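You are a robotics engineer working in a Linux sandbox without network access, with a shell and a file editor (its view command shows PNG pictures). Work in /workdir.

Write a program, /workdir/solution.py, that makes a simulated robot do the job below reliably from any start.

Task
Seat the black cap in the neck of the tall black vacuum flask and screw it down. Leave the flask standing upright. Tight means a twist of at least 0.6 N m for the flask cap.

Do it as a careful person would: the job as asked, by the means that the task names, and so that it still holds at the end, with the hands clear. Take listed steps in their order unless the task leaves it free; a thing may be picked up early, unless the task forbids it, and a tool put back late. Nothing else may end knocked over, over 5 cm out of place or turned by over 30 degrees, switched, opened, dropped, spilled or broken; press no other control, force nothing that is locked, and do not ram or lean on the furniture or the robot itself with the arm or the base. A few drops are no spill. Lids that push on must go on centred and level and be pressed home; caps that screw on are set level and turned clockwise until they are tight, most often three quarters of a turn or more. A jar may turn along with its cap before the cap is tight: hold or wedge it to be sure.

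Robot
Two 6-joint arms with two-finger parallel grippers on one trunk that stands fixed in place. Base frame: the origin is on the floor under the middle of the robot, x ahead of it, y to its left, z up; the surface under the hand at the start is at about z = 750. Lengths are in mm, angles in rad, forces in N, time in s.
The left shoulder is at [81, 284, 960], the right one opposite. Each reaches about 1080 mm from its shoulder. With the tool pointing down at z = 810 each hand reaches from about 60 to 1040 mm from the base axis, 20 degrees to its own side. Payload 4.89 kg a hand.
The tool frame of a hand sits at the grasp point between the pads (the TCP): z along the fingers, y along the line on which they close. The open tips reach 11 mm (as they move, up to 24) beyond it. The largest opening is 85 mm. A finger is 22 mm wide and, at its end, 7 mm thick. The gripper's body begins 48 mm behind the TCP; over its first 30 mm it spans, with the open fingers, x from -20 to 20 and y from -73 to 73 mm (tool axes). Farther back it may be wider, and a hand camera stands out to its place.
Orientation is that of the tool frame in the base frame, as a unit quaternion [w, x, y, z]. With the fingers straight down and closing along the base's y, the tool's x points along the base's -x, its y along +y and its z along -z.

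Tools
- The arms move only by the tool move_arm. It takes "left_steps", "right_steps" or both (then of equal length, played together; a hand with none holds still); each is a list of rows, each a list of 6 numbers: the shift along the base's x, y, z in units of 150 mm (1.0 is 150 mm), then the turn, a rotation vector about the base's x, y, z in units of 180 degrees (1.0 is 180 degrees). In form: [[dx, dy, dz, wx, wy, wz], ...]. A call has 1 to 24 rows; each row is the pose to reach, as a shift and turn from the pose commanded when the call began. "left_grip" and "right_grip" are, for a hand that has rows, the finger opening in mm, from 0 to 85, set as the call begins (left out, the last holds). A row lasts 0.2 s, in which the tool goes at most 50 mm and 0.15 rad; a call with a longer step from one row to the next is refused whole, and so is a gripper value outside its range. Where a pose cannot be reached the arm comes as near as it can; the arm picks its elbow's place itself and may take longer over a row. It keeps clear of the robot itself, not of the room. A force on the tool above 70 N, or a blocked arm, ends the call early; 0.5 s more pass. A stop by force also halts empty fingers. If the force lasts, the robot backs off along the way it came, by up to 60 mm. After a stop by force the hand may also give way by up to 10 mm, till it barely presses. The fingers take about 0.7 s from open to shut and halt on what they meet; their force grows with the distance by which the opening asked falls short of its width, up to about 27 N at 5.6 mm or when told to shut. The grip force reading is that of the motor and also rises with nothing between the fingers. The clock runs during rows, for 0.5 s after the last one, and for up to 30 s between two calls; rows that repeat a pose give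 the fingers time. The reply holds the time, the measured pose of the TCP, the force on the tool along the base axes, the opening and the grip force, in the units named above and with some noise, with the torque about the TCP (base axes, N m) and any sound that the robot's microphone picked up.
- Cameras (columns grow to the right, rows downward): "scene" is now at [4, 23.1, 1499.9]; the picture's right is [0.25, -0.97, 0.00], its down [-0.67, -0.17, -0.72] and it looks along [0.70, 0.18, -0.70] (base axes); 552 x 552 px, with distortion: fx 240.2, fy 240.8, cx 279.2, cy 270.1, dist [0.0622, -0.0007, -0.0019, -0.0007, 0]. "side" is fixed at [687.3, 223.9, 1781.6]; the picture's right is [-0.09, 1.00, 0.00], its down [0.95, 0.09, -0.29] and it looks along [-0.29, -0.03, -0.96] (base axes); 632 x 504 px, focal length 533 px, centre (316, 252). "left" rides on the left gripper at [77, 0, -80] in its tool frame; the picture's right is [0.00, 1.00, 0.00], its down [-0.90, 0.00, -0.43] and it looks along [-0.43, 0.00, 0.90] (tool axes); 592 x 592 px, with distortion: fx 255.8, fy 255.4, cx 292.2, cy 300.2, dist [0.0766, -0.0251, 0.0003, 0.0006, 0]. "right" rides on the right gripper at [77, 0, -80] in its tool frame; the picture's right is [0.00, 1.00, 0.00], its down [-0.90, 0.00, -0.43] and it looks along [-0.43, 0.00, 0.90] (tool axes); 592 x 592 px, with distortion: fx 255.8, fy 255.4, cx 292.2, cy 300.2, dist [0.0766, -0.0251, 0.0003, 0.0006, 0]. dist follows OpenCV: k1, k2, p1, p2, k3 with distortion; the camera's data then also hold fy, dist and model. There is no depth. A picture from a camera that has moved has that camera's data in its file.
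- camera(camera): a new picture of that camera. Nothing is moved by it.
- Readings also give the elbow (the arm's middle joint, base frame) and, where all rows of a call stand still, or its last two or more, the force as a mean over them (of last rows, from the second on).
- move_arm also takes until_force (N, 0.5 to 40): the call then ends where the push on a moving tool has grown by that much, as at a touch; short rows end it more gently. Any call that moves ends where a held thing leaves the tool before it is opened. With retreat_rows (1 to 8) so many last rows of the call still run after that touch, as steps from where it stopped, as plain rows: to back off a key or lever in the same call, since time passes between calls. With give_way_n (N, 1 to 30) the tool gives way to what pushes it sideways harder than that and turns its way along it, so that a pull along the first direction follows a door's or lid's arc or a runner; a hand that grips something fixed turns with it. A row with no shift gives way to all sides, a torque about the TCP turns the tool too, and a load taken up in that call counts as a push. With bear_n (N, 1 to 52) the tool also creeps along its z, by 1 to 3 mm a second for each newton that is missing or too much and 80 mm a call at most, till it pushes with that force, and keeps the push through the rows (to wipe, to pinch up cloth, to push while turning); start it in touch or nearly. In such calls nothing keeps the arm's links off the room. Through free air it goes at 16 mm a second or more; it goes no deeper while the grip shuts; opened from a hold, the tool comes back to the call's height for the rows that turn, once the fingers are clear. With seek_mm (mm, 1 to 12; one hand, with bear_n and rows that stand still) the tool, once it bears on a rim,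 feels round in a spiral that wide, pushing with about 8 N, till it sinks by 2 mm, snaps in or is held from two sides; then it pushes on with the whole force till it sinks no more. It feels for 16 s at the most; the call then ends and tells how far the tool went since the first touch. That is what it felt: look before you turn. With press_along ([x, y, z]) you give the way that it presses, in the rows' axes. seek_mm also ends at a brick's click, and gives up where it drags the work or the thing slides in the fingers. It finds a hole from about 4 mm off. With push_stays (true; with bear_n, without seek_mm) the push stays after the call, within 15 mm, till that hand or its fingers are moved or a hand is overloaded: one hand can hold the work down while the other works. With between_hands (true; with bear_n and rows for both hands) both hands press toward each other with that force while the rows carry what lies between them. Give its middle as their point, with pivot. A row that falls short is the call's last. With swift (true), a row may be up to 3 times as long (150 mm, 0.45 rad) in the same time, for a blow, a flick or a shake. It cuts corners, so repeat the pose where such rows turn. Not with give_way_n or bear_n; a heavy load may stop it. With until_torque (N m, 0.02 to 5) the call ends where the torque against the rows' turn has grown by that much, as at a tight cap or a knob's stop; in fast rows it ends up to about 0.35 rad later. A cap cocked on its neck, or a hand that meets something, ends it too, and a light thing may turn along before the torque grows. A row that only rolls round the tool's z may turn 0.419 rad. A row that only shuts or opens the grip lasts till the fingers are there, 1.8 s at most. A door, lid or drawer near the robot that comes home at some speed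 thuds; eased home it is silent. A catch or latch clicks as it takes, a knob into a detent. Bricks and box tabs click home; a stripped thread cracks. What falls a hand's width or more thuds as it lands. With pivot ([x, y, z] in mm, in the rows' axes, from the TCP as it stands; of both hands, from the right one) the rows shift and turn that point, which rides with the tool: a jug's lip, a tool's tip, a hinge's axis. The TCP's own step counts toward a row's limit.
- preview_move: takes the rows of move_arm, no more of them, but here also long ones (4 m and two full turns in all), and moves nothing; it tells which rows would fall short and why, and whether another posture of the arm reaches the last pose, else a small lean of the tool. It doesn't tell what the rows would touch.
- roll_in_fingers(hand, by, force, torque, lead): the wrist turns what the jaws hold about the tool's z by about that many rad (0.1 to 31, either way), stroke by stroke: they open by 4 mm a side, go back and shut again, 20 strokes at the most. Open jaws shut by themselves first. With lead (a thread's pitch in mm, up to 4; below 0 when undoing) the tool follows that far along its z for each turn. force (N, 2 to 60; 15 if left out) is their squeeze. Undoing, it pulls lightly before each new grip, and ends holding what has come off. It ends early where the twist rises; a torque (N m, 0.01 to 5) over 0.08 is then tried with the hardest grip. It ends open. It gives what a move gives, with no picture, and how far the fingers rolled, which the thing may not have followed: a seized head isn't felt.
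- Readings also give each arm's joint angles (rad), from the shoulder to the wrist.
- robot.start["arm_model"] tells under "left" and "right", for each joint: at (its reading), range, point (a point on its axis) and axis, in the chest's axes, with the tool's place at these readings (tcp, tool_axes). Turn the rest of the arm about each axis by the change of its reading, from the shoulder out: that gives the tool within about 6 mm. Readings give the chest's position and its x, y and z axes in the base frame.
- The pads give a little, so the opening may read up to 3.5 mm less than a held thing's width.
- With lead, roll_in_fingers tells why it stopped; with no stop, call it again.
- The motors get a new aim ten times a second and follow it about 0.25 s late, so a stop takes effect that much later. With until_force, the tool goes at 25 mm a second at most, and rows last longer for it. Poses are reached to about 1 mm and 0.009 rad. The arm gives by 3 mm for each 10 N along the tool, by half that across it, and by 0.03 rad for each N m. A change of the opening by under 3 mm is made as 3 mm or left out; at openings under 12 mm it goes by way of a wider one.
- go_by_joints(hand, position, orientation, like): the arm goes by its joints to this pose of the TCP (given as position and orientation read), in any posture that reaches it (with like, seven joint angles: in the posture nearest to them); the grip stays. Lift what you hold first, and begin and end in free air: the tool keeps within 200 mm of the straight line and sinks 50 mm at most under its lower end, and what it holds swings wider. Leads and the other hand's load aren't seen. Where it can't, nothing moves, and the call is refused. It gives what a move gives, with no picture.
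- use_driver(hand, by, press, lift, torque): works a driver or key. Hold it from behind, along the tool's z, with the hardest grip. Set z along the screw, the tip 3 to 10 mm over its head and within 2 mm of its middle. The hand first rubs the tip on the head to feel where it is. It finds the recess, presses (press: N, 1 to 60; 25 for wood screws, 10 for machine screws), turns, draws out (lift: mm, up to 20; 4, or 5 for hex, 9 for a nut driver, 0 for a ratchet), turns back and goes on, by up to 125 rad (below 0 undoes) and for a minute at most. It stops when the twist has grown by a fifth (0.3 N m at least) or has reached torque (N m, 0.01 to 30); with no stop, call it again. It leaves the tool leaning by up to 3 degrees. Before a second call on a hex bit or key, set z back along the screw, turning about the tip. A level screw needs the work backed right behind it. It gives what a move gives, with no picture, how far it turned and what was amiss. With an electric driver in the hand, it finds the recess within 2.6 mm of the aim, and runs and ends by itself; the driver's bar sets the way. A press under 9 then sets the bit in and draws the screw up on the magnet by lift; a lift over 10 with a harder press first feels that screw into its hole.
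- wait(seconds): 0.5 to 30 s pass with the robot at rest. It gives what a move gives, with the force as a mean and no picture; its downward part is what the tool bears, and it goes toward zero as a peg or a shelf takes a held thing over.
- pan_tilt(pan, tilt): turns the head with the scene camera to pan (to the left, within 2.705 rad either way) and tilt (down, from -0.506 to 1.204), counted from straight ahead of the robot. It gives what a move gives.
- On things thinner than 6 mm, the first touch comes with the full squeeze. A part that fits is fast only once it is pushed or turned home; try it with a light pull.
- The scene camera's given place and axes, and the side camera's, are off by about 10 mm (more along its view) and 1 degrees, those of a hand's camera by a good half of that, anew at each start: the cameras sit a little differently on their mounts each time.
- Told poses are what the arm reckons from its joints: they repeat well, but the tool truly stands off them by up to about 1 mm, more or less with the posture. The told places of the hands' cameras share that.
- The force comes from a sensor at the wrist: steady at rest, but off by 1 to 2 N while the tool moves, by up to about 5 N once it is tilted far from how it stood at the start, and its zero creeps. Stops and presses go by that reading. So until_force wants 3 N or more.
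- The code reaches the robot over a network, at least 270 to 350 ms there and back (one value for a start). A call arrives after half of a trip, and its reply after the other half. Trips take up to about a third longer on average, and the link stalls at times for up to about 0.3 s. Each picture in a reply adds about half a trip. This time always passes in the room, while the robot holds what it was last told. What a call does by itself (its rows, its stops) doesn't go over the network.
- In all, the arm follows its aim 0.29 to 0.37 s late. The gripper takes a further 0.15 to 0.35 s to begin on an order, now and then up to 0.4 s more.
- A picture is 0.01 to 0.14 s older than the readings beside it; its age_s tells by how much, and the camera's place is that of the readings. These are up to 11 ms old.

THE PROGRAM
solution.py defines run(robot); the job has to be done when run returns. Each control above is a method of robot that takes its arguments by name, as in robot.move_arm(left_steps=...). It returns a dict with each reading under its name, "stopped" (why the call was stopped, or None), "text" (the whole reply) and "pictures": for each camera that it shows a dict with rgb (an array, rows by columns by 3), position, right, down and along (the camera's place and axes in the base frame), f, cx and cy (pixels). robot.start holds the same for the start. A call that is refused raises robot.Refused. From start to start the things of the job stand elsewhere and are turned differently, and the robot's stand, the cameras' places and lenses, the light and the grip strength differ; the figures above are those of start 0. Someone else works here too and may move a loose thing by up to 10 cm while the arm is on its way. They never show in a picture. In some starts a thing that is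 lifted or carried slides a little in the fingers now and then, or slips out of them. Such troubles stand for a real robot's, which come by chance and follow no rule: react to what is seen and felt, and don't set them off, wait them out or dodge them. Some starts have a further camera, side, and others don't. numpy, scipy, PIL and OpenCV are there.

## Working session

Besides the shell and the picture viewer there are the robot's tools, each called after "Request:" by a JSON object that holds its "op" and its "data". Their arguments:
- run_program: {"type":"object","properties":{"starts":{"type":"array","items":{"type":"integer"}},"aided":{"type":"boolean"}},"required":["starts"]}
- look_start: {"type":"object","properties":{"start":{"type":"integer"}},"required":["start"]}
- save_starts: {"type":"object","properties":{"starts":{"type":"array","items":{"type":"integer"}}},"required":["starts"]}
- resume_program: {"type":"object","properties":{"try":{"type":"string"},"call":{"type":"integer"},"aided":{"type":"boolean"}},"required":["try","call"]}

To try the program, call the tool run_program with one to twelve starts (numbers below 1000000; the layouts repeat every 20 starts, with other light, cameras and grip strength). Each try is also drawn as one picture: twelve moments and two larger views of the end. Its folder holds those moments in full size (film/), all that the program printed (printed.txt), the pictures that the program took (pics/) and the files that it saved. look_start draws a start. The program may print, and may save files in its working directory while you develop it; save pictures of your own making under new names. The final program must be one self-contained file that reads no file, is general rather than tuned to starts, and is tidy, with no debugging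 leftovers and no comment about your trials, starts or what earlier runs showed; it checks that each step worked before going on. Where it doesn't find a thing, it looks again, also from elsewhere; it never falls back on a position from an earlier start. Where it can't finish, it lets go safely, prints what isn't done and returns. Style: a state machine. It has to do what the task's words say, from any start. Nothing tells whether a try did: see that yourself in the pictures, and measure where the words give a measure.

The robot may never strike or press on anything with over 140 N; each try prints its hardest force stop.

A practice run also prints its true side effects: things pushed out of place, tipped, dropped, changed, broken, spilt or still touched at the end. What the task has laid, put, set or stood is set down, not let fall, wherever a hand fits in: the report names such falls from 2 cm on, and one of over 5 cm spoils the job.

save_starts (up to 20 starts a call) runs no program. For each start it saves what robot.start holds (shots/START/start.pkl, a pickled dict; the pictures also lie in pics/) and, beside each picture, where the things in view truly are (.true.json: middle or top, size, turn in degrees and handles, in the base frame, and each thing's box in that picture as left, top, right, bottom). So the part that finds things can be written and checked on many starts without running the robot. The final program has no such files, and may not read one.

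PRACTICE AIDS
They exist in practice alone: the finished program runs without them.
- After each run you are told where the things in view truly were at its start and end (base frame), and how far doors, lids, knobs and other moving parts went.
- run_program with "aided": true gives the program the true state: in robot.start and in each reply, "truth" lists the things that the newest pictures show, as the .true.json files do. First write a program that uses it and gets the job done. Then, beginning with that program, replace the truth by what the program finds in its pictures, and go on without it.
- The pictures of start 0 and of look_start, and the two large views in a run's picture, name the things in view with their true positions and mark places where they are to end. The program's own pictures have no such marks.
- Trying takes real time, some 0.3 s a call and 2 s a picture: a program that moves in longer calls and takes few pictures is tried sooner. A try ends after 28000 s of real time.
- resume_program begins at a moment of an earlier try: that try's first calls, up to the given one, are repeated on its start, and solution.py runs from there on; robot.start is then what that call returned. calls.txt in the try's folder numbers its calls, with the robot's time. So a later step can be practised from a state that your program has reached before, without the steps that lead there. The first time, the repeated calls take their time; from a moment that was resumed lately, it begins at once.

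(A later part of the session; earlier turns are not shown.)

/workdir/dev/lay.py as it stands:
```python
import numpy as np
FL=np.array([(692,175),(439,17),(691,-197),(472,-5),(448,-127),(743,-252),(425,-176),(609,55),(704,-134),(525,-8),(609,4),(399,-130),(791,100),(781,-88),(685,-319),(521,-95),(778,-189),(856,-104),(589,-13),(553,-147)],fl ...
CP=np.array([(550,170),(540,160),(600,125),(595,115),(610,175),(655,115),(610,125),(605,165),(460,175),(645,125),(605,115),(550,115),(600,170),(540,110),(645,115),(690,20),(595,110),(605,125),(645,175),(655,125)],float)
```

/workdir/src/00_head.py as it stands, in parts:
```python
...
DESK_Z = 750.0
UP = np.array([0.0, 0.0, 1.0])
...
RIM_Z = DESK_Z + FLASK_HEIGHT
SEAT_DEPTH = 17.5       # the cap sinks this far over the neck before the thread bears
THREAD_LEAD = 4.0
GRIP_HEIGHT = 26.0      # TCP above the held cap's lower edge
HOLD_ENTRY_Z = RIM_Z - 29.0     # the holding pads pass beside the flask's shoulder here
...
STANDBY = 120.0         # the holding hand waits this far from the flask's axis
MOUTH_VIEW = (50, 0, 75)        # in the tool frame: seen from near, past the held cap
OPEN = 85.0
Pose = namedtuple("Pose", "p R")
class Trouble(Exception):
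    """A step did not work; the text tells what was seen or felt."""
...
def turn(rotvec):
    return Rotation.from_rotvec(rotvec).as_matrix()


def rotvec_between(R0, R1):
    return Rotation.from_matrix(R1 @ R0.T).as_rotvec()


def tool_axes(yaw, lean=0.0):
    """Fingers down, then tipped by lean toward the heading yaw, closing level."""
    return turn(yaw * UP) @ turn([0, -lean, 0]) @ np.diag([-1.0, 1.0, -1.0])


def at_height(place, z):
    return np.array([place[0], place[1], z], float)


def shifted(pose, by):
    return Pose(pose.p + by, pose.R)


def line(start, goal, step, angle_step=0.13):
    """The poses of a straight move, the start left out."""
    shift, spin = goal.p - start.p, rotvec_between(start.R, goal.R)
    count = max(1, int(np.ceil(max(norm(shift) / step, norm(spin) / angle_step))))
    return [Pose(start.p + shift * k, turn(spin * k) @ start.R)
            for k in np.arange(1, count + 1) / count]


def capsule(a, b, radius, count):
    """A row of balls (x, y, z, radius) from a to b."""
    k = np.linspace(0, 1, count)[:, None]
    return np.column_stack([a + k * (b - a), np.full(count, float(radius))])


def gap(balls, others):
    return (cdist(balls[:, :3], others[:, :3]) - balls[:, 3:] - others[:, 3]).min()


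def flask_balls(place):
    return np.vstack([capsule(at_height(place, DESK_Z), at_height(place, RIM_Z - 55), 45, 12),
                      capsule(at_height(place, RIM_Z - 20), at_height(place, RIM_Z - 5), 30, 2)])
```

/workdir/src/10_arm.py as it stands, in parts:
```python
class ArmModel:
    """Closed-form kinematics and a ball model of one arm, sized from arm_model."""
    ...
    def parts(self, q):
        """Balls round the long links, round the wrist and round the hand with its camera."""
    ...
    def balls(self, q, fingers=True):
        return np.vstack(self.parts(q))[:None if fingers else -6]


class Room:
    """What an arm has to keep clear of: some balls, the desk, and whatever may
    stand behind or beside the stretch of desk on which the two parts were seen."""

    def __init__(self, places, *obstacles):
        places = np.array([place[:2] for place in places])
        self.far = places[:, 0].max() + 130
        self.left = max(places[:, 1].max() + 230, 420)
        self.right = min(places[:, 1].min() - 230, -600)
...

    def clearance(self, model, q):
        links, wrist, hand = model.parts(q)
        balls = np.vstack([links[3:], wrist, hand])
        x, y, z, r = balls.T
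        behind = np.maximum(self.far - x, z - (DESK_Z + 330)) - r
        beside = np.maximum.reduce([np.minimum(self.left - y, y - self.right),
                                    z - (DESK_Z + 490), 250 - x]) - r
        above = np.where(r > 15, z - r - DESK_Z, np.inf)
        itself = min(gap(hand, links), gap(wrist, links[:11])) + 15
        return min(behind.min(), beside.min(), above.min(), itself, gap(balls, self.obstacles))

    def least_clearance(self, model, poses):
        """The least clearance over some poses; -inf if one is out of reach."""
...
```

```bash
cd /workdir; python3 - <<'E'
s=open('/workdir/src/10_arm.py').read()
i=s.index('class Room:')
s=s[:i]+'''class Room(namedtuple("Room", "far left right obstacles")):
    """What an arm has to keep clear of: some balls, the desk, and whatever may
    stand behind or beside the stretch of desk on which the two parts were seen."""

    @staticmethod
    def around(cap, flask):
        (x0, y0), (x1, y1) = cap[:2], flask[:2]
        return Room(max(x0, x1) + 170, max(y0 + 340, y1 + 340, 425), min(y0 - 340, y1 - 340, -600),
                    np.zeros((1, 4)))

    def widened(self, place):
        """The room, given that a part stands free at this place."""
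        return Room(max(self.far, place[0] + 110), max(self.left, place[1] + 110),
                    min(self.right, place[1] - 110), self.obstacles)

    def plus(self, *balls):
        return self._replace(obstacles=np.vstack([self.obstacles, *balls]))

'''+s[s.index('    def clearance(self, model, q):'):]
open('/workdir/src/10_arm.py','w').write(s)
E
cat > src/20_plan.py <<'E'


# ---------------------------------------------------------------- planning

Roles = namedtuple("Roles", "turner holder lean")
Stance = namedtuple("Stance", "heading seat_yaw first_yaw last_yaw")


def bearing(model, place):
    """The heading of a tool that points down at a place, its wrist roll centred."""
    return -model.side * model.joints(Pose(at_height(place, RIM_Z), tool_axes(0)), False)[0]


def grasp_pose(cap, yaw, lean, rise=0.0):
    return Pose(at_height(cap, DESK_Z + GRIP_HEIGHT + rise), tool_axes(yaw, lean))


def neck_pose(flask, yaw, lean, rise=0.0):
    """The pose that holds the cap's lower edge so far above the flask's rim."""
    return Pose(at_height(flask, RIM_Z + GRIP_HEIGHT + rise), tool_axes(yaw, lean))


def hold_pose(flask, heading, back=0.0, z=HOLD_ENTRY_Z):
    R = tool_axes(heading, np.pi / 2)
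    return Pose(at_height(flask, z) - back * R[:, 2], R)


def mouth_view(flask, R, seen_at=MOUTH_VIEW):
    """The pose with axes R that has the flask's mouth at a given place in the tool frame."""
    return Pose(at_height(flask, RIM_Z) - R @ np.array(seen_at, float), R)


def plan_grasp(model, room, cap, flask, lean):
    """The yaw from which the cap is taken, with its clearance."""
    room, ahead = room.plus(flask_balls(flask)), bearing(model, cap)
    options = []
    for swing in np.radians(np.arange(-150, 151, 10)):
        poses = [grasp_pose(cap, ahead + swing, lean, rise) for rise in np.linspace(0, LIFT, 7)]
        free = room.least_clearance(model, poses)
        options.append((min(free, 45) - 3 * abs(swing), free, ahead + swing))
    _, free, yaw = max(options)
    return yaw, free


def longest_run(numbers):
    runs = np.split(np.array(numbers, int), np.flatnonzero(np.diff(numbers) > 1) + 1)
    return max(runs, key=len)


def plan_stance(turner, holder, room, flask, lean):
    """Where the holder stands and through which yaws the turner can work, or None."""
    yaws = bearing(turner, flask) + np.radians(np.arange(120, -121, -10))
    turning, looking = {}, set()
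    for k, yaw in enumerate(yaws):
        poses = [neck_pose(flask, yaw, lean, rise) for rise in (-SEAT_DEPTH - 5, 30)]
        if room.least_clearance(turner, poses) > 15:
            turning[k] = turner.balls(turner.joints(poses[0]), fingers=False)
            if room.least_clearance(turner, [mouth_view(flask, poses[0].R)]) > 15:
                looking.add(k)
    best, best_score = None, -np.inf
    for heading in bearing(holder, flask) + np.radians(np.arange(-110, 111, 10)):
        poses = [hold_pose(flask, heading, back) for back in (STANDBY, STANDBY / 2, 0)]
        poses.append(hold_pose(flask, heading, z=HOLD_ENTRY_Z - 25))
        free = room.least_clearance(holder, poses)
        if free < 15:
            continue
        joints = [holder.joints(pose) for pose in poses]
        holding = np.vstack([holder.balls(q, fingers=False) for q in joints])
        arc = longest_run([k for k, balls in turning.items() if gap(balls, holding) > 25])
        seats = [k for k in arc if k in looking]
        arm = np.vstack(holder.parts(joints[2])[:2])
        if len(arc) >= 6 and seats and gap(arm, flask_balls(flask)) > 25:
            score = min(free, 50) + 4 * min(len(arc), 19) + 20 * np.sin(joints[2][4])
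            if score > best_score:
                best, best_score = Stance(heading, *yaws[[seats[0], arc[0], arc[-1]]]), score
    return best


def plan_roles(hands, room, cap, flask):
    """Which hand turns the cap, and by how much it has to lean to reach; or None."""
    for lean in np.radians([0, 14, 26]):
        options = []
        for turner, holder in (hands, hands[::-1]):
            _, free = plan_grasp(turner.model, room, cap, flask, lean)
            stance = free > 8 and plan_stance(turner.model, holder.model, room, flask, lean)
            if stance:
                reach = max(norm(place[:2] - turner.model.base[:2]) for place in (cap, flask))
                arc = min(stance.first_yaw - stance.last_yaw, 2.0)
                options.append((min(free, 35) + 30 * arc - 0.1 * reach, Roles(turner, holder, lean)))
        if options:
            return max(options, key=lambda option: option[0])[1]
    return None


def plan_views(model, room, flask):
    """Poses round the flask's mouth whose pictures fix how the hand camera sits."""
    room, ahead = room.plus(flask_balls(flask)), bearing(model, flask)
    wishes = [(0, (70, 0, 170)), (0, (60, 70, 120)), (0, (60, -70, 120)), (1.2, MOUTH_VIEW),
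              (-1.2, MOUTH_VIEW), (0, (120, 0, 90)), (0, (-10, 0, 80)), (0, MOUTH_VIEW)]
    views = []
    for swing, seen_at in wishes:
        for lean, share in product(np.radians([0, 12, 24, 36]), (1.0, 0.7)):
            pose = mouth_view(flask, tool_axes(ahead, lean) @ turn(-swing * share * UP), seen_at)
            if pose.p[2] > RIM_Z + 45 and room.least_clearance(model, [pose]) > 20:
                views.append(pose)
                break
    return views


def joint_path(model, waypoints):
    """Joint angles along straight legs in joint space, close enough together for rows."""
    path = []
    for a, b in zip(waypoints, waypoints[1:]):
        probes = [model.pose(a + (b - a) * k / 8) for k in range(9)]
        stride = max(max(norm(n.p - m.p) / 42, norm(rotvec_between(m.R, n.R)) / 0.125)
                     for m, n in zip(probes, probes[1:]))
        count = int(np.ceil(max(8 * stride, abs(b - a).max() / 0.2, 1)))
        path += [a + (b - a) * k / count for k in range(1, count + 1)]
    return path


def plan_route(model, room, start, goal):
    """A clear path between two postures, by way of a third if need be; or None."""
    need = min(30, room.clearance(model, start) - 3, room.clearance(model, goal) - 3)
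    scatter = np.random.default_rng(0).normal(size=(600, 6)) * np.linspace(0.05, 0.9, 600)[:, None]
    detours = np.clip((start + goal) / 2 + scatter, model.low, model.high)
    for waypoints in [[start, goal]] + [[start, via, goal] for via in detours]:
        if room.clearance(model, waypoints[1]) >= need:
            path = joint_path(model, waypoints)
            if all(room.clearance(model, q) >= need for q in path):
                return path
    return None


def plan_parking(model, room, start, sweep):
    """A path to the nearest posture that is clear of the other arm's sweep, or None."""
    spots = product(range(300, 560, 60), range(120, 480, 70), range(1200, 1560, 80))
    postures = [model.joints(Pose(np.array([x, model.side * y, z], float), tool_axes(0)))
                for x, y, z in spots]
    for q in sorted((q for q in postures if q is not None), key=lambda q: norm(q - start)):
        if gap(model.balls(q), sweep) > 70 and room.clearance(model, q) > 40:
            path = plan_route(model, room, start, q)
            if path:
                return path
    return None
E
sed -i 's/^TRAVEL_Z = .*/LIFT = FLASK_HEIGHT + 50.0      # the cap is raised this far before it is carried/' src/00_head.py
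cat > dev/tplan.py <<'E'
import sys,pickle,time
sys.path.insert(0,'/workdir/dev')
from lay import *
exec(''.join(open(f'/workdir/src/{n}.py').read() for n in ('00_head','10_arm','20_plan')))
np.set_printoptions(precision=2,suppress=True,linewidth=200)
class H: pass
def trial(s,cap,fl,verbose=True):
    d=pickle.load(open(f'/workdir/shots/{s}/start.pkl','rb'))
    hands=[]
    for n in('left','right'):
        h=H();h.name=n;h.model=ArmModel(n,d['arm_model'][n],np.array(d['chest position']));h.q=np.delete(d[n+'_joint angles'],2);hands.append(h)
    t=time.time()
    room=Room.around(CP[s],FL[s]).widened(cap).widened(fl)
    job=plan_roles(hands,room,cap,fl)
    if not job: print(s,cap,fl,'NO JOB');return
    T,Hd=job.turner,job.holder
    yaw,free=plan_grasp(T.model,room,cap,fl,job.lean)
    st=plan_stance(T.model,Hd.model,room,fl,job.lean)
    views=plan_views(T.model,room,fl)
    notes=[]
    rm=room.plus(flask_balls(fl))
    def travel(h,o,pose,then=(),fixed=False):
        goal=h.model.joints(pose)
        if goal is None: notes.append('UNREACH');return
        if fixed: path=plan_route(h.model,rm.plus(o.model.balls(o.q)),h.q,goal)
        else:
            path=plan_route(h.model,rm,h.q,goal)
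            if path:
                sweep=np.vstack([h.model.balls(q) for q in [h.q]+path+[h.model.joints(p,False) for p in then]])
                if gap(o.model.balls(o.q),sweep)<35:
                    pk=plan_parking(o.model,rm.plus(h.model.balls(h.q)),o.q,sweep)
                    if pk is None: notes.append('NOPARK')
                    else: o.q=pk[-1];notes.append('park%s'%o.model.pose(o.q).p.round())
        if path is None: notes.append('NOROUTE')
        elif len(path)!=len(joint_path(h.model,[h.q,goal])): notes.append(f'via{len(path)}')
        h.q=goal
    for v in views: travel(T,Hd,v,views)
    travel(T,Hd,grasp_pose(cap,yaw,job.lean,LIFT),[grasp_pose(cap,yaw,job.lean,r) for r in (0,100,200,300)])
    v=mouth_view(fl,tool_axes(st.seat_yaw,job.lean))
    travel(T,Hd,v,[neck_pose(fl,st.seat_yaw,job.lean,-20)])
    T.q=T.model.joints(neck_pose(fl,st.seat_yaw,job.lean,-17))
    notes.append('|')
    travel(Hd,T,hold_pose(fl,st.heading,STANDBY),fixed=True)
    print(s,cap.round(),fl.round(),T.name,'lean %.0f'%np.degrees(job.lean),'grasp %.0f free %.0f'%(np.degrees(yaw),free),'stance',np.degrees(st).round(),'views',len(views),*notes,'%.1fs'%(time.time()-t))
if __name__=='__main__':
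  if len(sys.argv)==1:
    for s in range(20): trial(s,CP[s],FL[s])
  else:
    rng=np.random.default_rng(int(sys.argv[1]))
    for s in list(range(20))*3:
        a=rng.uniform(0,7);dv=100*np.array([np.cos(a),np.sin(a)])
        c,f=(CP[s]+dv,FL[s]) if rng.random()<0.4 else (CP[s],FL[s]+dv)
        if norm(c-f)>85: trial(s,c,f)
E
python3 dev/tplan.py; python3 dev/tplan.py 1
```

```text
0 [550. 170.] [692. 175.] left lean 0 grasp -13 free 55 stance [  34.  110.  110. -130.] views 8 | via19 1.4s
1 [540. 160.] [439.  17.] left lean 0 grasp -14 free 58 stance [  16.   87.   87. -153.] views 8 park[ 300. -190. 1280.] | via27 1.7s
2 [600. 125.] [ 691. -197.] right lean 0 grasp 35 free 74 stance [ -36.  128.  128. -112.] views 8 | via20 1.3s
3 [595. 115.] [472.  -5.] left lean 0 grasp -17 free 35 stance [  22.   87.   87. -153.] views 8 park[ 300. -190. 1280.] | via27 1.7s
4 [610. 175.] [ 448. -127.] right lean 0 grasp 38 free 11 stance [-43. 141. 141. -99.] views 8 park[ 360.  190. 1280.] | via22 3.1s
5 [655. 115.] [ 743. -252.] right lean 0 grasp 32 free 74 stance [ -36.  123.  123. -117.] views 8 park[ 420.  120. 1200.] | 1.2s
6 [610. 125.] [ 425. -176.] right lean 0 grasp 35 free 32 stance [ -47.  136.  136. -104.] views 8 | via26 2.1s
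7 [605. 165.] [609.  55.] left lean 0 grasp -62 free 24 stance [  30.   98.   98. -142.] views 8 | via22 1.4s
8 [460. 175.] [ 704. -134.] right lean 0 grasp 45 free 74 stance [ -32.  133.  133. -107.] views 8 park[ 300.  260. 1360.] | via23 1.4s
9 [645. 125.] [525.  -8.] left lean 0 grasp -15 free 38 stance [  19.   90.   90. -150.] views 8 park[ 420. -260. 1280.] | via28 2.4s
10 [605. 115.] [609.   4.] left lean 0 grasp -57 free 25 stance [  27.   94.   94. -146.] views 8 | via23 1.7s
11 [550. 115.] [ 399. -130.] right lean 0 grasp 37 free 18 stance [-46. 143. 143. -97.] views 8 park[ 360.  190. 1280.] | via22 3.5s
12 [600. 170.] [791. 100.] left lean 0 grasp -12 free 62 stance [  27.  106.  106. -134.] views 8 | 1.4s
13 [540. 110.] [781. -88.] right lean 0 grasp 37 free 74 stance [ -26.  135.  135. -105.] views 8 park[ 360.  190. 1200.] | 1.3s
14 [645. 115.] [ 685. -319.] right lean 0 grasp 33 free 74 stance [ -42.  117.  117. -123.] views 8 | 1.3s
15 [690.  20.] [521. -95.] left lean 0 grasp -22 free 36 stance [   1.   83.   83. -157.] views 8 park[ 300. -190. 1280.] | via27 1.8s
16 [595. 110.] [ 778. -189.] right lean 0 grasp 34 free 74 stance [ -32.  128.  128. -112.] views 8 park[ 360.  120. 1280.] | 1.3s
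17 [605. 125.] [ 856. -104.] right lean 26 grasp 35 free 43 stance [-45.  83.  93.  -7.] views 8 | via21 2.3s
18 [645. 175.] [589. -13.] left lean 0 grasp -11 free 61 stance [  26.   92.   92. -148.] views 8 | 1.4s
19 [655. 125.] [ 553. -147.] left lean 0 grasp -15 free 39 stance [  -5.   81.   81. -159.] views 8 park[ 360. -330. 1200.] | via28 1.6s
2 [600. 125.] [ 634. -115.] left lean 0 grasp -16 free 42 stance [  16.   87.   87. -153.] views 8 | 1.5s
3 [595. 115.] [560. -52.] left lean 0 grasp -17 free 35 stance [  14.   88.   88. -152.] views 8 park[ 360. -190. 1280.] | 1.4s
4 [534. 110.] [ 448. -127.] right lean 14 grasp -103 free 18 stance [-43. 141. 141. -99.] views 8 park[ 300.  190. 1280.] | via21 2.9s
5 [655. 115.] [ 796. -337.] right lean 0 grasp 32 free 74 stance [ -48.  116.  116. -124.] views 8 park[ 420.  120. 1200.] | 1.1s
6 [610. 125.] [ 358. -102.] right lean 0 grasp 35 free 67 stance [-37. 149. 149. -91.] views 8 park[ 420.  190. 1280.] | via28 2.7s
8 [460. 175.] [763. -53.] right lean 0 grasp 45 free 74 stance [ -25.  138.  138. -102.] views 8 park[ 300.  260. 1360.] | via23 1.5s
9 [660. 224.] [525.  -8.] left lean 0 grasp -6 free 10 stance [  19.   90.   90. -150.] views 8 park[ 420. -260. 1280.] | via28 1.8s
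11 [550. 115.] [ 302. -155.] right lean 0 grasp 37 free 74 stance [-45. 146. 146. -94.] views 8 park[ 360.  190. 1280.] | via31 3.3s
12 [600. 170.] [881. 143.] left lean 26 grasp -12 free 43 stance [ 67.  30.  30. -80.] views 8 | via24 2.1s
13 [460.  50.] [781. -88.] right lean 0 grasp 37 free 74 stance [ -26.  135.  135. -105.] views 8 park[ 480.  260. 1200.] | 1.3s
14 [645. 115.] [ 728. -229.] right lean 0 grasp 33 free 74 stance [ -36.  125.  125. -115.] views 8 | 1.2s
15 [601. -25.] [521. -95.] left lean 0 grasp -108 free 16 stance [   1.   83.   83. -157.] views 8 park[ 300. -190. 1280.] | via27 1.6s
16 [595. 110.] [ 744. -283.] right lean 0 grasp 34 free 74 stance [ -38.  120.  120. -120.] views 8 park[ 360.  120. 1280.] | 1.3s
17 [605. 125.] [ 815. -195.] right lean 0 grasp 35 free 74 stance [ -31.  127.  127. -113.] views 8 | 1.3s
18 [645. 175.] [685.  14.] left lean 0 grasp -11 free 53 stance [  25.   97.   97. -143.] views 8 | via29 1.5s
19 [555. 118.] [ 553. -147.] left lean 0 grasp -18 free 45 stance [  -5.   81.   81. -159.] views 8 park[ 360. -330. 1200.] | via28 1.5s
0 [550. 170.] [670.  77.] left lean 0 grasp -13 free 65 stance [  29.  102.  102. -138.] views 8 | via21 2.0s
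2 [600. 125.] [ 783. -236.] right lean 0 grasp 35 free 74 stance [ -34.  124.  124. -116.] views 8 via11 | 1.3s
3 [595. 115.] [381. -47.] right lean 0 grasp 35 free 69 stance [-22. 153. 153. -87.] views 8 | via29 2.1s
4 [610. 175.] [499. -41.] left lean 0 grasp -11 free 63 stance [   7.   86.   86. -154.] views 8 park[ 300. -190. 1280.] | via27 1.7s
5 [655. 115.] [ 750. -352.] right lean 0 grasp 32 free 74 stance [ -41.  115.  115. -125.] views 8 park[ 420.  120. 1200.] | 1.3s
6 [610. 125.] [448. -79.] left lean 0 grasp -16 free 42 stance [   6.   80.   80. -160.] views 8 park[ 540. -400. 1200.] | via50 5.0s
7 [628. 262.] [609.  55.] left lean 0 grasp -2 free 34 stance [  30.   98.   98. -142.] views 8 | via22 1.4s
8 [460. 175.] [ 800. -163.] right lean 0 grasp 45 free 74 stance [ -30.  129.  129. -111.] views 8 park[ 300.  260. 1360.] | 1.4s
9 [645. 125.] [624. -23.] left lean 0 grasp -35 free 38 stance [  24.   93.   93. -147.] views 8 park[ 480. -260. 1200.] | via22 2.2s
10 [571. 209.] [609.   4.] left lean 0 grasp -8 free 32 stance [  27.   94.   94. -146.] views 8 | via23 1.4s
11 [550. 115.] [ 380. -228.] right lean 0 grasp 37 free 69 stance [ -53.  130.  130. -110.] views 8 park[ 360.  190. 1280.] | via33 2.8s
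12 [691. 128.] [791. 100.] left lean 0 grasp -14 free 18 stance [  27.  106.  106. -134.] views 8 | 1.0s
13 [540. 110.] [787.  12.] left lean 14 grasp 1 free 48 stance [  22.   20.   50. -100.] views 8 | via20 2.2s
14 [645. 115.] [ 764.74 -379.34] NO JOB
15 [690.  20.] [570.  -8.] left lean 14 grasp -152 free 33 stance [  27.   92.   92. -148.] views 8 | via20 2.1s
16 [595. 110.] [ 878. -191.] right lean 26 grasp 34 free 43 stance [-59.  77.  87. -23.] views 8 park[ 360.  190. 1280.] | via22 2.1s
17 [550.  42.] [ 856. -104.] right lean 26 grasp 32 free 43 stance [-45.  83.  93.  -7.] views 8 | via21 2.3s
18 [645. 175.] [ 589. -113.] left lean 0 grasp -11 free 61 stance [   7.   85.   85. -155.] views 8 park[ 300. -120. 1280.] | via24 1.7s
19 [655. 125.] [ 641. -195.] right lean 0 grasp 33 free 58 stance [ -37.  129.  129. -111.] views 8 | via18 1.8s
0 [541.  70.] [692. 175.] left lean 0 grasp -23 free 74 stance [  34.  110.  110. -130.] views 8 | via19 1.8s
1 [602.  81.] [439.  17.] left lean 0 grasp -20 free 36 stance [  16.   87.   87. -153.] views 8 park[ 300. -190. 1280.] | via27 2.2s
2 [689.  80.] [ 691. -197.] right lean 0 grasp 29 free 19 stance [ -36.  128.  128. -112.] views 8 | via20 1.4s
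3 [683.  67.] [472.  -5.] left lean 0 grasp -19 free 43 stance [  22.   87.   87. -153.] views 8 park[ 300. -190. 1280.] | via27 2.1s
4 [523. 224.] [ 448. -127.] right lean 0 grasp 45 free 37 stance [-43. 141. 141. -99.] views 8 park[ 300.  190. 1280.] | 2.9s
5 [668.  16.] [ 743. -252.] right lean 0 grasp 25 free 54 stance [ -36.  123.  123. -117.] views 8 | 1.4s
6 [517. 161.] [ 425. -176.] right lean 0 grasp 41 free 46 stance [ -47.  136.  136. -104.] views 8 park[ 300.  120. 1360.] | 3.2s
8 [460. 175.] [778. -66.] right lean 0 grasp 45 free 74 stance [ -25.  137.  137. -103.] views 8 park[ 300.  260. 1360.] | via24 1.9s
9 [645. 125.] [436.  38.] left lean 0 grasp -15 free 38 stance [  28.   89.   89. -151.] views 8 | via25 3.7s
10 [605. 115.] [596. -95.] left lean 0 grasp -17 free 36 stance [   9.   87.   87. -153.] views 8 park[ 300. -120. 1280.] | via24 2.1s
11 [550. 115.] [ 497. -151.] left lean 0 grasp -18 free 44 stance [  -4.   78.   78. -162.] views 8 park[ 540. -400. 1280.] | via47 4.4s
12 [682. 113.] [791. 100.] left lean 0 grasp -15 free 23 stance [  27.  106.  106. -134.] views 8 | 1.3s
13 [461.  48.] [781. -88.] right lean 0 grasp 37 free 74 stance [ -26.  135.  135. -105.] views 8 park[ 480.  260. 1200.] | 1.6s
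14 [722. 179.] [ 685. -319.] right lean 26 grasp 33 free 43 stance [-82. 117. 117. -53.] views 8 | 2.0s
15 [667. 117.] [521. -95.] left lean 0 grasp -15 free 10 stance [   1.   83.   83. -157.] views 8 park[ 300. -190. 1280.] | via27 2.1s
16 [595. 110.] [755. -92.] right lean 0 grasp 34 free 74 stance [ -27.  135.  135. -105.] views 8 park[ 360.  120. 1280.] | via21 1.8s
17 [622.  26.] [ 856. -104.] right lean 26 grasp 28 free 43 stance [-45.  83.  93.  -7.] views 8 | via21 2.7s
18 [645. 175.] [502.  36.] left lean 0 grasp -11 free 61 stance [  34.   92.   92. -148.] views 8 | via27 1.7s
19 [655. 125.] [ 547. -247.] right lean 0 grasp 33 free 74 stance [ -44.  125.  125. -115.] views 8 | via17 2.0s
```

```bash
cd /workdir; python3 - <<'E'
s=open('/workdir/src/00_head.py').read()
i=s.index('def flask_balls')
s=s[:i]+'''def flask_balls(place):
    rim = [(*at_height(place, RIM_Z - 10) + 15 * turn(k * np.pi / 3 * UP)[0], 16) for k in range(6)]
    return np.vstack([capsule(at_height(place, DESK_Z), at_height(place, RIM_Z - 58), 45, 12), rim])
'''
open('/workdir/src/00_head.py','w').write(s)
E
cat > src/40_hand.py <<'E'


# ---------------------------------------------------------------- the robot

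class Link:
    """The robot and its newest readings."""

    def __init__(self, robot):
        self.robot, self.reading = robot, robot.start

    def call(self, control, **arguments):
        try:
            self.reading = getattr(self.robot, control)(**arguments)
        except self.robot.Refused as refusal:
            raise Trouble(f"{control} was refused: {refusal}") from refusal
        return self.reading["stopped"]

    def picture(self, name):
        return self.robot.camera(camera=name)["pictures"][name]


class Hand:
    """One arm with its gripper, wrist sensor and camera."""

    def __init__(self, link, name):
        self.link, self.name = link, name
        self.model = ArmModel(name, link.reading["arm_model"][name], link.reading["chest position"])
        self.mount = None       # how the camera truly sits against its told place, once measured

    def read(self, what):
        return np.array(self.link.reading[f"{self.name}_{what}"], float)

    @property
    def pose(self):
        axes = Rotation.from_quat(np.roll(self.read("orientation"), -1)).as_matrix()
        return Pose(self.read("position"), axes)

    @property
    def joints(self):
        return np.delete(self.read("joint angles"), 2)

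    @property
    def balls(self):
        return self.model.balls(self.joints)

    @property
    def width(self):
        return float(self.read("grip_width"))

    def load(self):
        """Force and torque on the tool, at rest."""
        self.link.call("wait", seconds=0.5)
        return self.read("contact_force"), self.read("wrist_torque")

    def follow(self, poses, grip=None, rest=1, **options):
        """Pass through the poses, then rest for some rows; the reason of a stop, or None."""
        origin, poses = self.pose, poses + poses[-1:] * rest
        if grip is not None:
            options[f"{self.name}_grip"] = grip
        for first in range(0, len(poses), 24):
            chunk = poses[first:first + 24]
            options[f"{self.name}_steps"] = [
                [*((p - origin.p) / 150).tolist(), *(rotvec_between(origin.R, R) / np.pi).tolist()]
                for p, R in chunk]
            stopped = self.link.call("move_arm", **options)
            if stopped:
                return stopped
            origin = chunk[-1]
        return None

    def move(self, goal, step=42.0, **options):
        return self.follow(line(self.pose, goal, step), **options)

    def shift(self, by, step=42.0, **options):
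        return self.move(shifted(self.pose, by), step, **options)

    def reach(self, goal, step=42.0, within=0.3):
        """A move through free air that is corrected until the reading agrees."""
        for _ in range(3):
            stopped = self.move(goal, step, rest=2)
            if stopped:
                raise Trouble(f"the {self.name} hand was stopped: {stopped}")
            if norm(self.pose.p - goal.p) < within:
                break
        if norm(self.pose.p - goal.p) > 3:
            raise Trouble(f"the {self.name} hand fell short of its goal")

    def traverse(self, path):
        stopped = self.follow([self.model.pose(q) for q in path], rest=2)
        if stopped:
            raise Trouble(f"the {self.name} hand was stopped: {stopped}")
        if norm(self.pose.p - self.model.pose(path[-1]).p) > 15:
            raise Trouble(f"the {self.name} hand fell short of its goal")

    def grip(self, opening):
        self.follow([self.pose], grip=opening, rest=0)
E
cat > dev/exp1.py <<'E'


import pickle
np.set_printoptions(precision=2,suppress=True,linewidth=220)
class Exp:
    def __init__(s,robot):
        s.link=Link(robot); s.robot=robot
        s.hands=[Hand(s.link,n) for n in('left','right')]
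        s.T={}; s.n=0
        s.note(robot.start)
        oc=s.link.call
        def call(control,**a):
            st=oc(control,**a); s.note(s.link.reading)
            if st: print('     STOP',control,st[:150])
            return st
        s.link.call=call
    def note(s,r):
        for t in r.get('truth',[]):
            if t['name'] in('flask cap','vacuum flask'):
                o=s.T.get(t['name'])
                s.T[t['name']]=t
    def tr(s,tag,h=None):
        f,c=s.T.get('vacuum flask'),s.T.get('flask cap')
        x=''
        if h: x=f"| {h.name} p {h.pose.p} w {h.width} gf {h.read('grip_force')} F {h.read('contact_force')} T {h.read('wrist_torque')}"
        if h and c: x+=f" rel {h.pose.R.T@(np.array(c['centre'])-h.pose.p)}"
        print(f"{s.link.reading['time_s']:6.1f}",tag,'fl',f and (f['centre'],f['yaw'],f['tilt']),'cap',c and (c['centre'],c['yaw'],c['tilt']),x)
    def pic(s,name,tag,h=None):
        r=s.robot.camera(camera=name); s.note(r)
        pickle.dump({'pic':r['pictures'][name],'truth':dict(s.T),'tcp':h and tuple(h.pose),'width':h and h.width},open(f'{s.n:02d}_{tag}.pkl','wb')); s.n+=1
        s.tr('pic '+tag,h)
    @property
    def cap(s): return np.array(s.T['flask cap']['centre'][:2])
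    @property
    def flask(s): return np.array(s.T['vacuum flask']['centre'][:2])
    def travel(s,h,pose,then=(),fixed=False):
        o=s.hands[h is s.hands[0]]
        rm=s.room.plus(flask_balls(s.flask))
        goal=h.model.joints(pose)
        path=plan_route(h.model,rm.plus(o.balls) if fixed else rm,h.joints,goal)
        if not fixed:
            sweep=np.vstack([h.model.balls(q) for q in [h.joints]+path+[h.model.joints(p,False) for p in then]])
            if gap(o.balls,sweep)<35:
                o.traverse(plan_parking(o.model,rm.plus(h.balls),o.joints,sweep))
        h.traverse(path)
    def run(s,cap0):
        s.room=Room.around(cap0,s.flask)
        T,H,lean=plan_roles(s.hands,s.room,cap0,s.flask)
        print('roles',T.name,lean)
        views=plan_views(T.model,s.room,s.flask)
        for i in range(len(views)):
            views=plan_views(T.model,s.room,s.flask)
            s.travel(T,views[i],views); s.pic(T.name,f'view{i}',T)
        cap=s.cap if 'flask cap' in s.T else cap0
        yaw,free=plan_grasp(T.model,s.room,cap,s.flask,lean)
        s.travel(T,grasp_pose(cap,yaw,lean,LIFT),[grasp_pose(cap,yaw,lean,r) for r in(0,100,200)])
        s.pic(T.name,'caphigh',T)
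        for rise in (150,60):
            yaw,free=plan_grasp(T.model,s.room.widened(s.cap),s.cap,s.flask,lean)
            c0=s.cap
            T.reach(grasp_pose(s.cap,yaw,lean,rise),within=2); s.pic(T.name,f'cap{rise}',T)
        if norm(c0-s.cap)>3:
            T.reach(grasp_pose(c0,yaw,lean,LIFT),within=2)
            yaw,free=plan_grasp(T.model,s.room.widened(s.cap),s.cap,s.flask,lean)
            s.travel(T,grasp_pose(s.cap,yaw,lean,LIFT))
            T.reach(grasp_pose(s.cap,yaw,lean,60),within=2); s.pic(T.name,f'cap60',T)
        T.reach(grasp_pose(s.cap,yaw,lean),step=20); s.tr('down',T)
        T.grip(0); s.tr('gripped',T); s.pic(T.name,'held0',T)
        c0=s.cap
        for rise in (60,200,LIFT):
            T.move(grasp_pose(c0,yaw,lean,rise)); s.pic(T.name,f'held{rise:.0f}',T)
        if T.width<50:
            s.pic('scene','lost');return
        st=plan_stance(T.model,H.model,s.room,s.flask,lean)
        print('stance',np.degrees(st))
        s.travel(T,mouth_view(s.flask,tool_axes(st.seat_yaw,lean)),[neck_pose(s.flask,st.seat_yaw,lean,-20)])
        s.pic(T.name,'aim',T)
        if T.width<50:
            s.pic('scene','lost');return
        off=np.array(s.T['flask cap']['centre'])-23*UP-T.pose.p
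        aim=at_height(s.flask,RIM_Z)-off
        R=tool_axes(st.seat_yaw,lean)
        for k in range(10):
            T.reach(Pose(aim+7*UP,R)); T.shift(-3*UP,rest=2)
            F0,T0=T.load()
            stop=T.move(Pose(aim-(SEAT_DEPTH+7)*UP,R),step=2,until_force=4)
            depth=aim[2]-T.pose.p[2]
            s.tr(f'peck {k} depth {depth:.1f}',T)
            if depth>10: break
            T.shift(-3.5*UP,step=1.5,rest=2)
            F1,T1=T.load(); dF,dT=F1-F0,T1-T0
            r=np.array([-dT[1],dT[0],0])/dF[2]*1000
            print('   r',r,dF)
            T.shift(6*UP)
            aim=aim+r/norm(r)*1.0
        else: return
        T.shift(-1.5*UP); s.pic(T.name,'seated',T)
        axis=T.pose.p+off
        s.travel(H,hold_pose(axis,st.heading,STANDBY),fixed=True)
        H.reach(hold_pose(axis,st.heading,STANDBY)); s.pic(H.name,'standby',H)
        print(H.move(hold_pose(axis,st.heading),step=10,until_force=6)); s.tr('in',H); s.tr('  ',T)
        H.follow([H.pose],rest=8,bear_n=25,press_along=[0,0,-1]); s.tr('borne',H); s.tr('  ',T)
        H.grip(0); s.tr('closed',H)
        H.follow([H.pose],rest=4,bear_n=25,press_along=[0,0,-1],push_stays=True); s.tr('stays',H); s.tr('  ',T)
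        yaw=st.seat_yaw; total=0
        def spin(by,step,**o):
            p,R=T.pose; n=max(1,int(np.ceil(abs(by)/step)))
            poses=[]
            for a in np.arange(1,n+1)/n*by:
                Q=turn(-a*UP); q=axis+Q@(p-axis); q[2]=p[2]-THREAD_LEAD*a/2/np.pi*(by>0)
                poses.append(Pose(q,Q@R))
            return T.follow(poses,**o)
        def yawnow(ref):
            y=T.pose.R[:,1]; a=np.arctan2(-y[0],y[1])
            return ref+(a-ref+np.pi)%(2*np.pi)-np.pi
        mid=(st.first_yaw+st.last_yaw)/2
        tz0=T.load()[1][2]
        for stroke in range(14):
            y0=yawnow(mid)
            stop=spin(y0-st.last_yaw,0.1,until_torque=0.2)
            total+=y0-yawnow(mid)
            T.load(); s.tr(f'stroke {stroke} total {np.degrees(total):.0f}',T); s.tr('  ',H)
            tz=T.read('wrist_torque')[2]-tz0
            while stop and tz<0.85 and yawnow(mid)>st.last_yaw-0.3:
                spin(0.04,0.02); tz=T.load()[1][2]-tz0; s.tr('  step',T)
            if tz>=0.85: break
            T.grip(76); s.tr('open',T)
            spin(yawnow(mid)-st.first_yaw,0.13); s.tr('back',T)
            tz0=T.load()[1][2]
            T.grip(0); T.shift(-1.5*UP); s.tr('regrip',T)
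        s.tr('tight',H)
        H.grip(OPEN); s.tr('h open',H)
        H.move(hold_pose(axis,st.heading,z=HOLD_ENTRY_Z-2),step=4); s.tr('h up',H); s.tr('  ',T)
        H.move(hold_pose(axis,st.heading,STANDBY,z=HOLD_ENTRY_Z-2),step=20); s.tr('h out',H); s.tr('  ',T)
        T.grip(OPEN); s.tr('t open',T)
        T.shift(90*UP,step=25); s.pic(T.name,'done',T); s.pic(H.name,'doneside',H)

FL=np.array([(692,175),(439,17),(691,-197),(472,-5),(448,-127),(743,-252),(425,-176),(609,55),(704,-134),(525,-8),(609,4),(399,-130),(791,100),(781,-88),(685,-319),(521,-95),(778,-189),(856,-104),(589,-13),(553,-147)],float)
CP=np.array([(550,170),(540,160),(600,125),(595,115),(610,175),(655,115),(610,125),(605,165),(460,175),(645,125),(605,115),(550,115),(600,170),(540,110),(645,115),(690,20),(595,110),(605,125),(645,175),(655,125)],float)
def run(robot):
    e=Exp(robot)
    pickle.dump({k:v for k,v in robot.start.items()},open('start.pkl','wb'))
    k=np.argmin(norm(FL-e.flask,axis=1)); print('layout',k,FL[k],e.flask)
    e.run(CP[k])
E
cat src/00_head.py src/10_arm.py src/20_plan.py src/40_hand.py dev/exp1.py > solution.py; python3 -c "import ast;ast.parse(open('solution.py').read())"
```

```text
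(no output)
```

Request:
{"op": "run_program", "data": {"starts": [21], "aided": true}}

```text
start 21: the program ran to its end; ended at 173 s after 91 calls; force stops 0; side effects: none; picture: runs/011_start21/film.png
truly, at the start (base frame, mm): vacuum flask middle [439.0, 17.0, 897.0], turned -32.0 degrees
truly, at the end (base frame, mm): vacuum flask middle [439.0, 17.0, 897.0], turned -38.0 degrees; flask cap middle [439.0, 17.0, 1046.0], turned -169.0 degrees
16.4 1049.3] w 61.6 gf 43.0 F [-2.8  0.   0.4] T [-0.09  0.09  0.44] rel [-0.21  0.76  3.3 ]
 155.9   step fl ([439.0, 16.0, 897.0], -36.0, 0) cap ([439.0, 16.0, 1046.0], -163.0, 0) | left p [ 438.5   16.3 1049.3] w 61.6 gf 43.2 F [-2.7 -1.6  0.3] T [-0.13 -0.05  0.82] rel [-0.59 -0.04  3.3 ]
 158.8   step fl ([439.0, 16.0, 897.0], -36.0, 0) cap ([439.0, 16.0, 1046.0], -165.0, 0) | left p [ 438.4   16.1 1049.3] w 61.6 gf 43.4 F [-2.2 -1.1  0. ] T [-0.1   0.08  0.74] rel [-0.58  0.2   3.3 ]
 161.7   step fl ([439.0, 16.0, 897.0], -36.0, 0) cap ([439.0, 16.0, 1046.0], -167.0, 0) | left p [ 438.4   16.1 1049.2] w 61.6 gf 43.2 F [-2.7 -1.9  0.1] T [-0.09 -0.07  1.03] rel [-0.57  0.23  3.2 ]
 161.7 tight fl ([439.0, 16.0, 897.0], -36.0, 0) cap ([439.0, 16.0, 1046.0], -167.0, 0) | right p [439.6  16.  996.9] w 85.3 gf 40.4 F [ 3.3  2.6 24.2] T [ 0.67 -0.51 -1.29] rel [-49.09   1.02   0.3 ]
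 163.6 h open fl ([439.0, 16.0, 897.0], -37.0, 0) cap ([439.0, 16.0, 1046.0], -168.0, 0) | right p [439.6  15.9 994.5] w 85.5 gf 1.0 F [ 3.7 -0.9 18.2] T [ 0.1  -0.71 -0.24] rel [-51.5    0.51   0.29]
 165.8 h up fl ([439.0, 17.0, 897.0], -38.0, 0) cap ([440.0, 17.0, 1046.0], -169.0, 0) | right p [ 437.3   16.4 1007.3] w 85.3 gf 0.1 F [-0.4 -1.6 -3.3] T [ 0.16 -0.46  0.2 ] rel [-38.74  -0.26   2.19]
 165.8    fl ([439.0, 17.0, 897.0], -38.0, 0) cap ([440.0, 17.0, 1046.0], -169.0, 0) | left p [ 438.9   16.4 1049.5] w 61.6 gf 43.7 F [-0.5  0.9  0.8] T [-0.02  0.1   0.04] rel [-0.63  1.09  3.5 ]
 168.2 h out fl ([439.0, 17.0, 897.0], -38.0, 0) cap ([440.0, 17.0, 1046.0], -169.0, 0) | right p [ 324.2  -16.4 1014.2] w 85.3 gf 0.0 F [ 0.  -1.4 -2.8] T [ 0.11 -0.42  0.19] rel [-32.4    0.18 120.36]
 168.2    fl ([439.0, 17.0, 897.0], -38.0, 0) cap ([440.0, 17.0, 1046.0], -169.0, 0) | left p [ 439.    16.4 1049.5] w 61.6 gf 43.1 F [-0.2  1.4  0.8] T [0.02 0.14 0.03] rel [-0.55  1.04  3.5 ]
 169.8 t open fl ([439.0, 17.0, 897.0], -38.0, 0) cap ([439.0, 17.0, 1046.0], -169.0, 0) | left p [ 439.    16.4 1049.5] w 85.3 gf 0.1 F [0.2 0.9 0.2] T [-0.11  0.03  0.03] rel [0.3  0.51 3.5 ]
 171.7 pic done fl ([439.0, 17.0, 897.0], -38.0, 0) cap ([439.0, 17.0, 1046.0], -169.0, 0) | left p [ 438.8   16.5 1138.9] w 85.3 gf 0.1 F [ 0.2  0.4 -0.4] T [-0.05  0.03 -0.01] rel [-0.44  0.68 92.9 ]
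 171.7 pic doneside fl ([439.0, 17.0, 897.0], -38.0, 0) cap ([439.0, 17.0, 1046.0], -169.0, 0) | right p [ 324.3  -16.3 1014.2] w 85.3 gf 0.0 F [ 0.2 -1.4 -2.9] T [ 0.11 -0.43  0.2 ] rel [-32.4    0.38 119.27]
```

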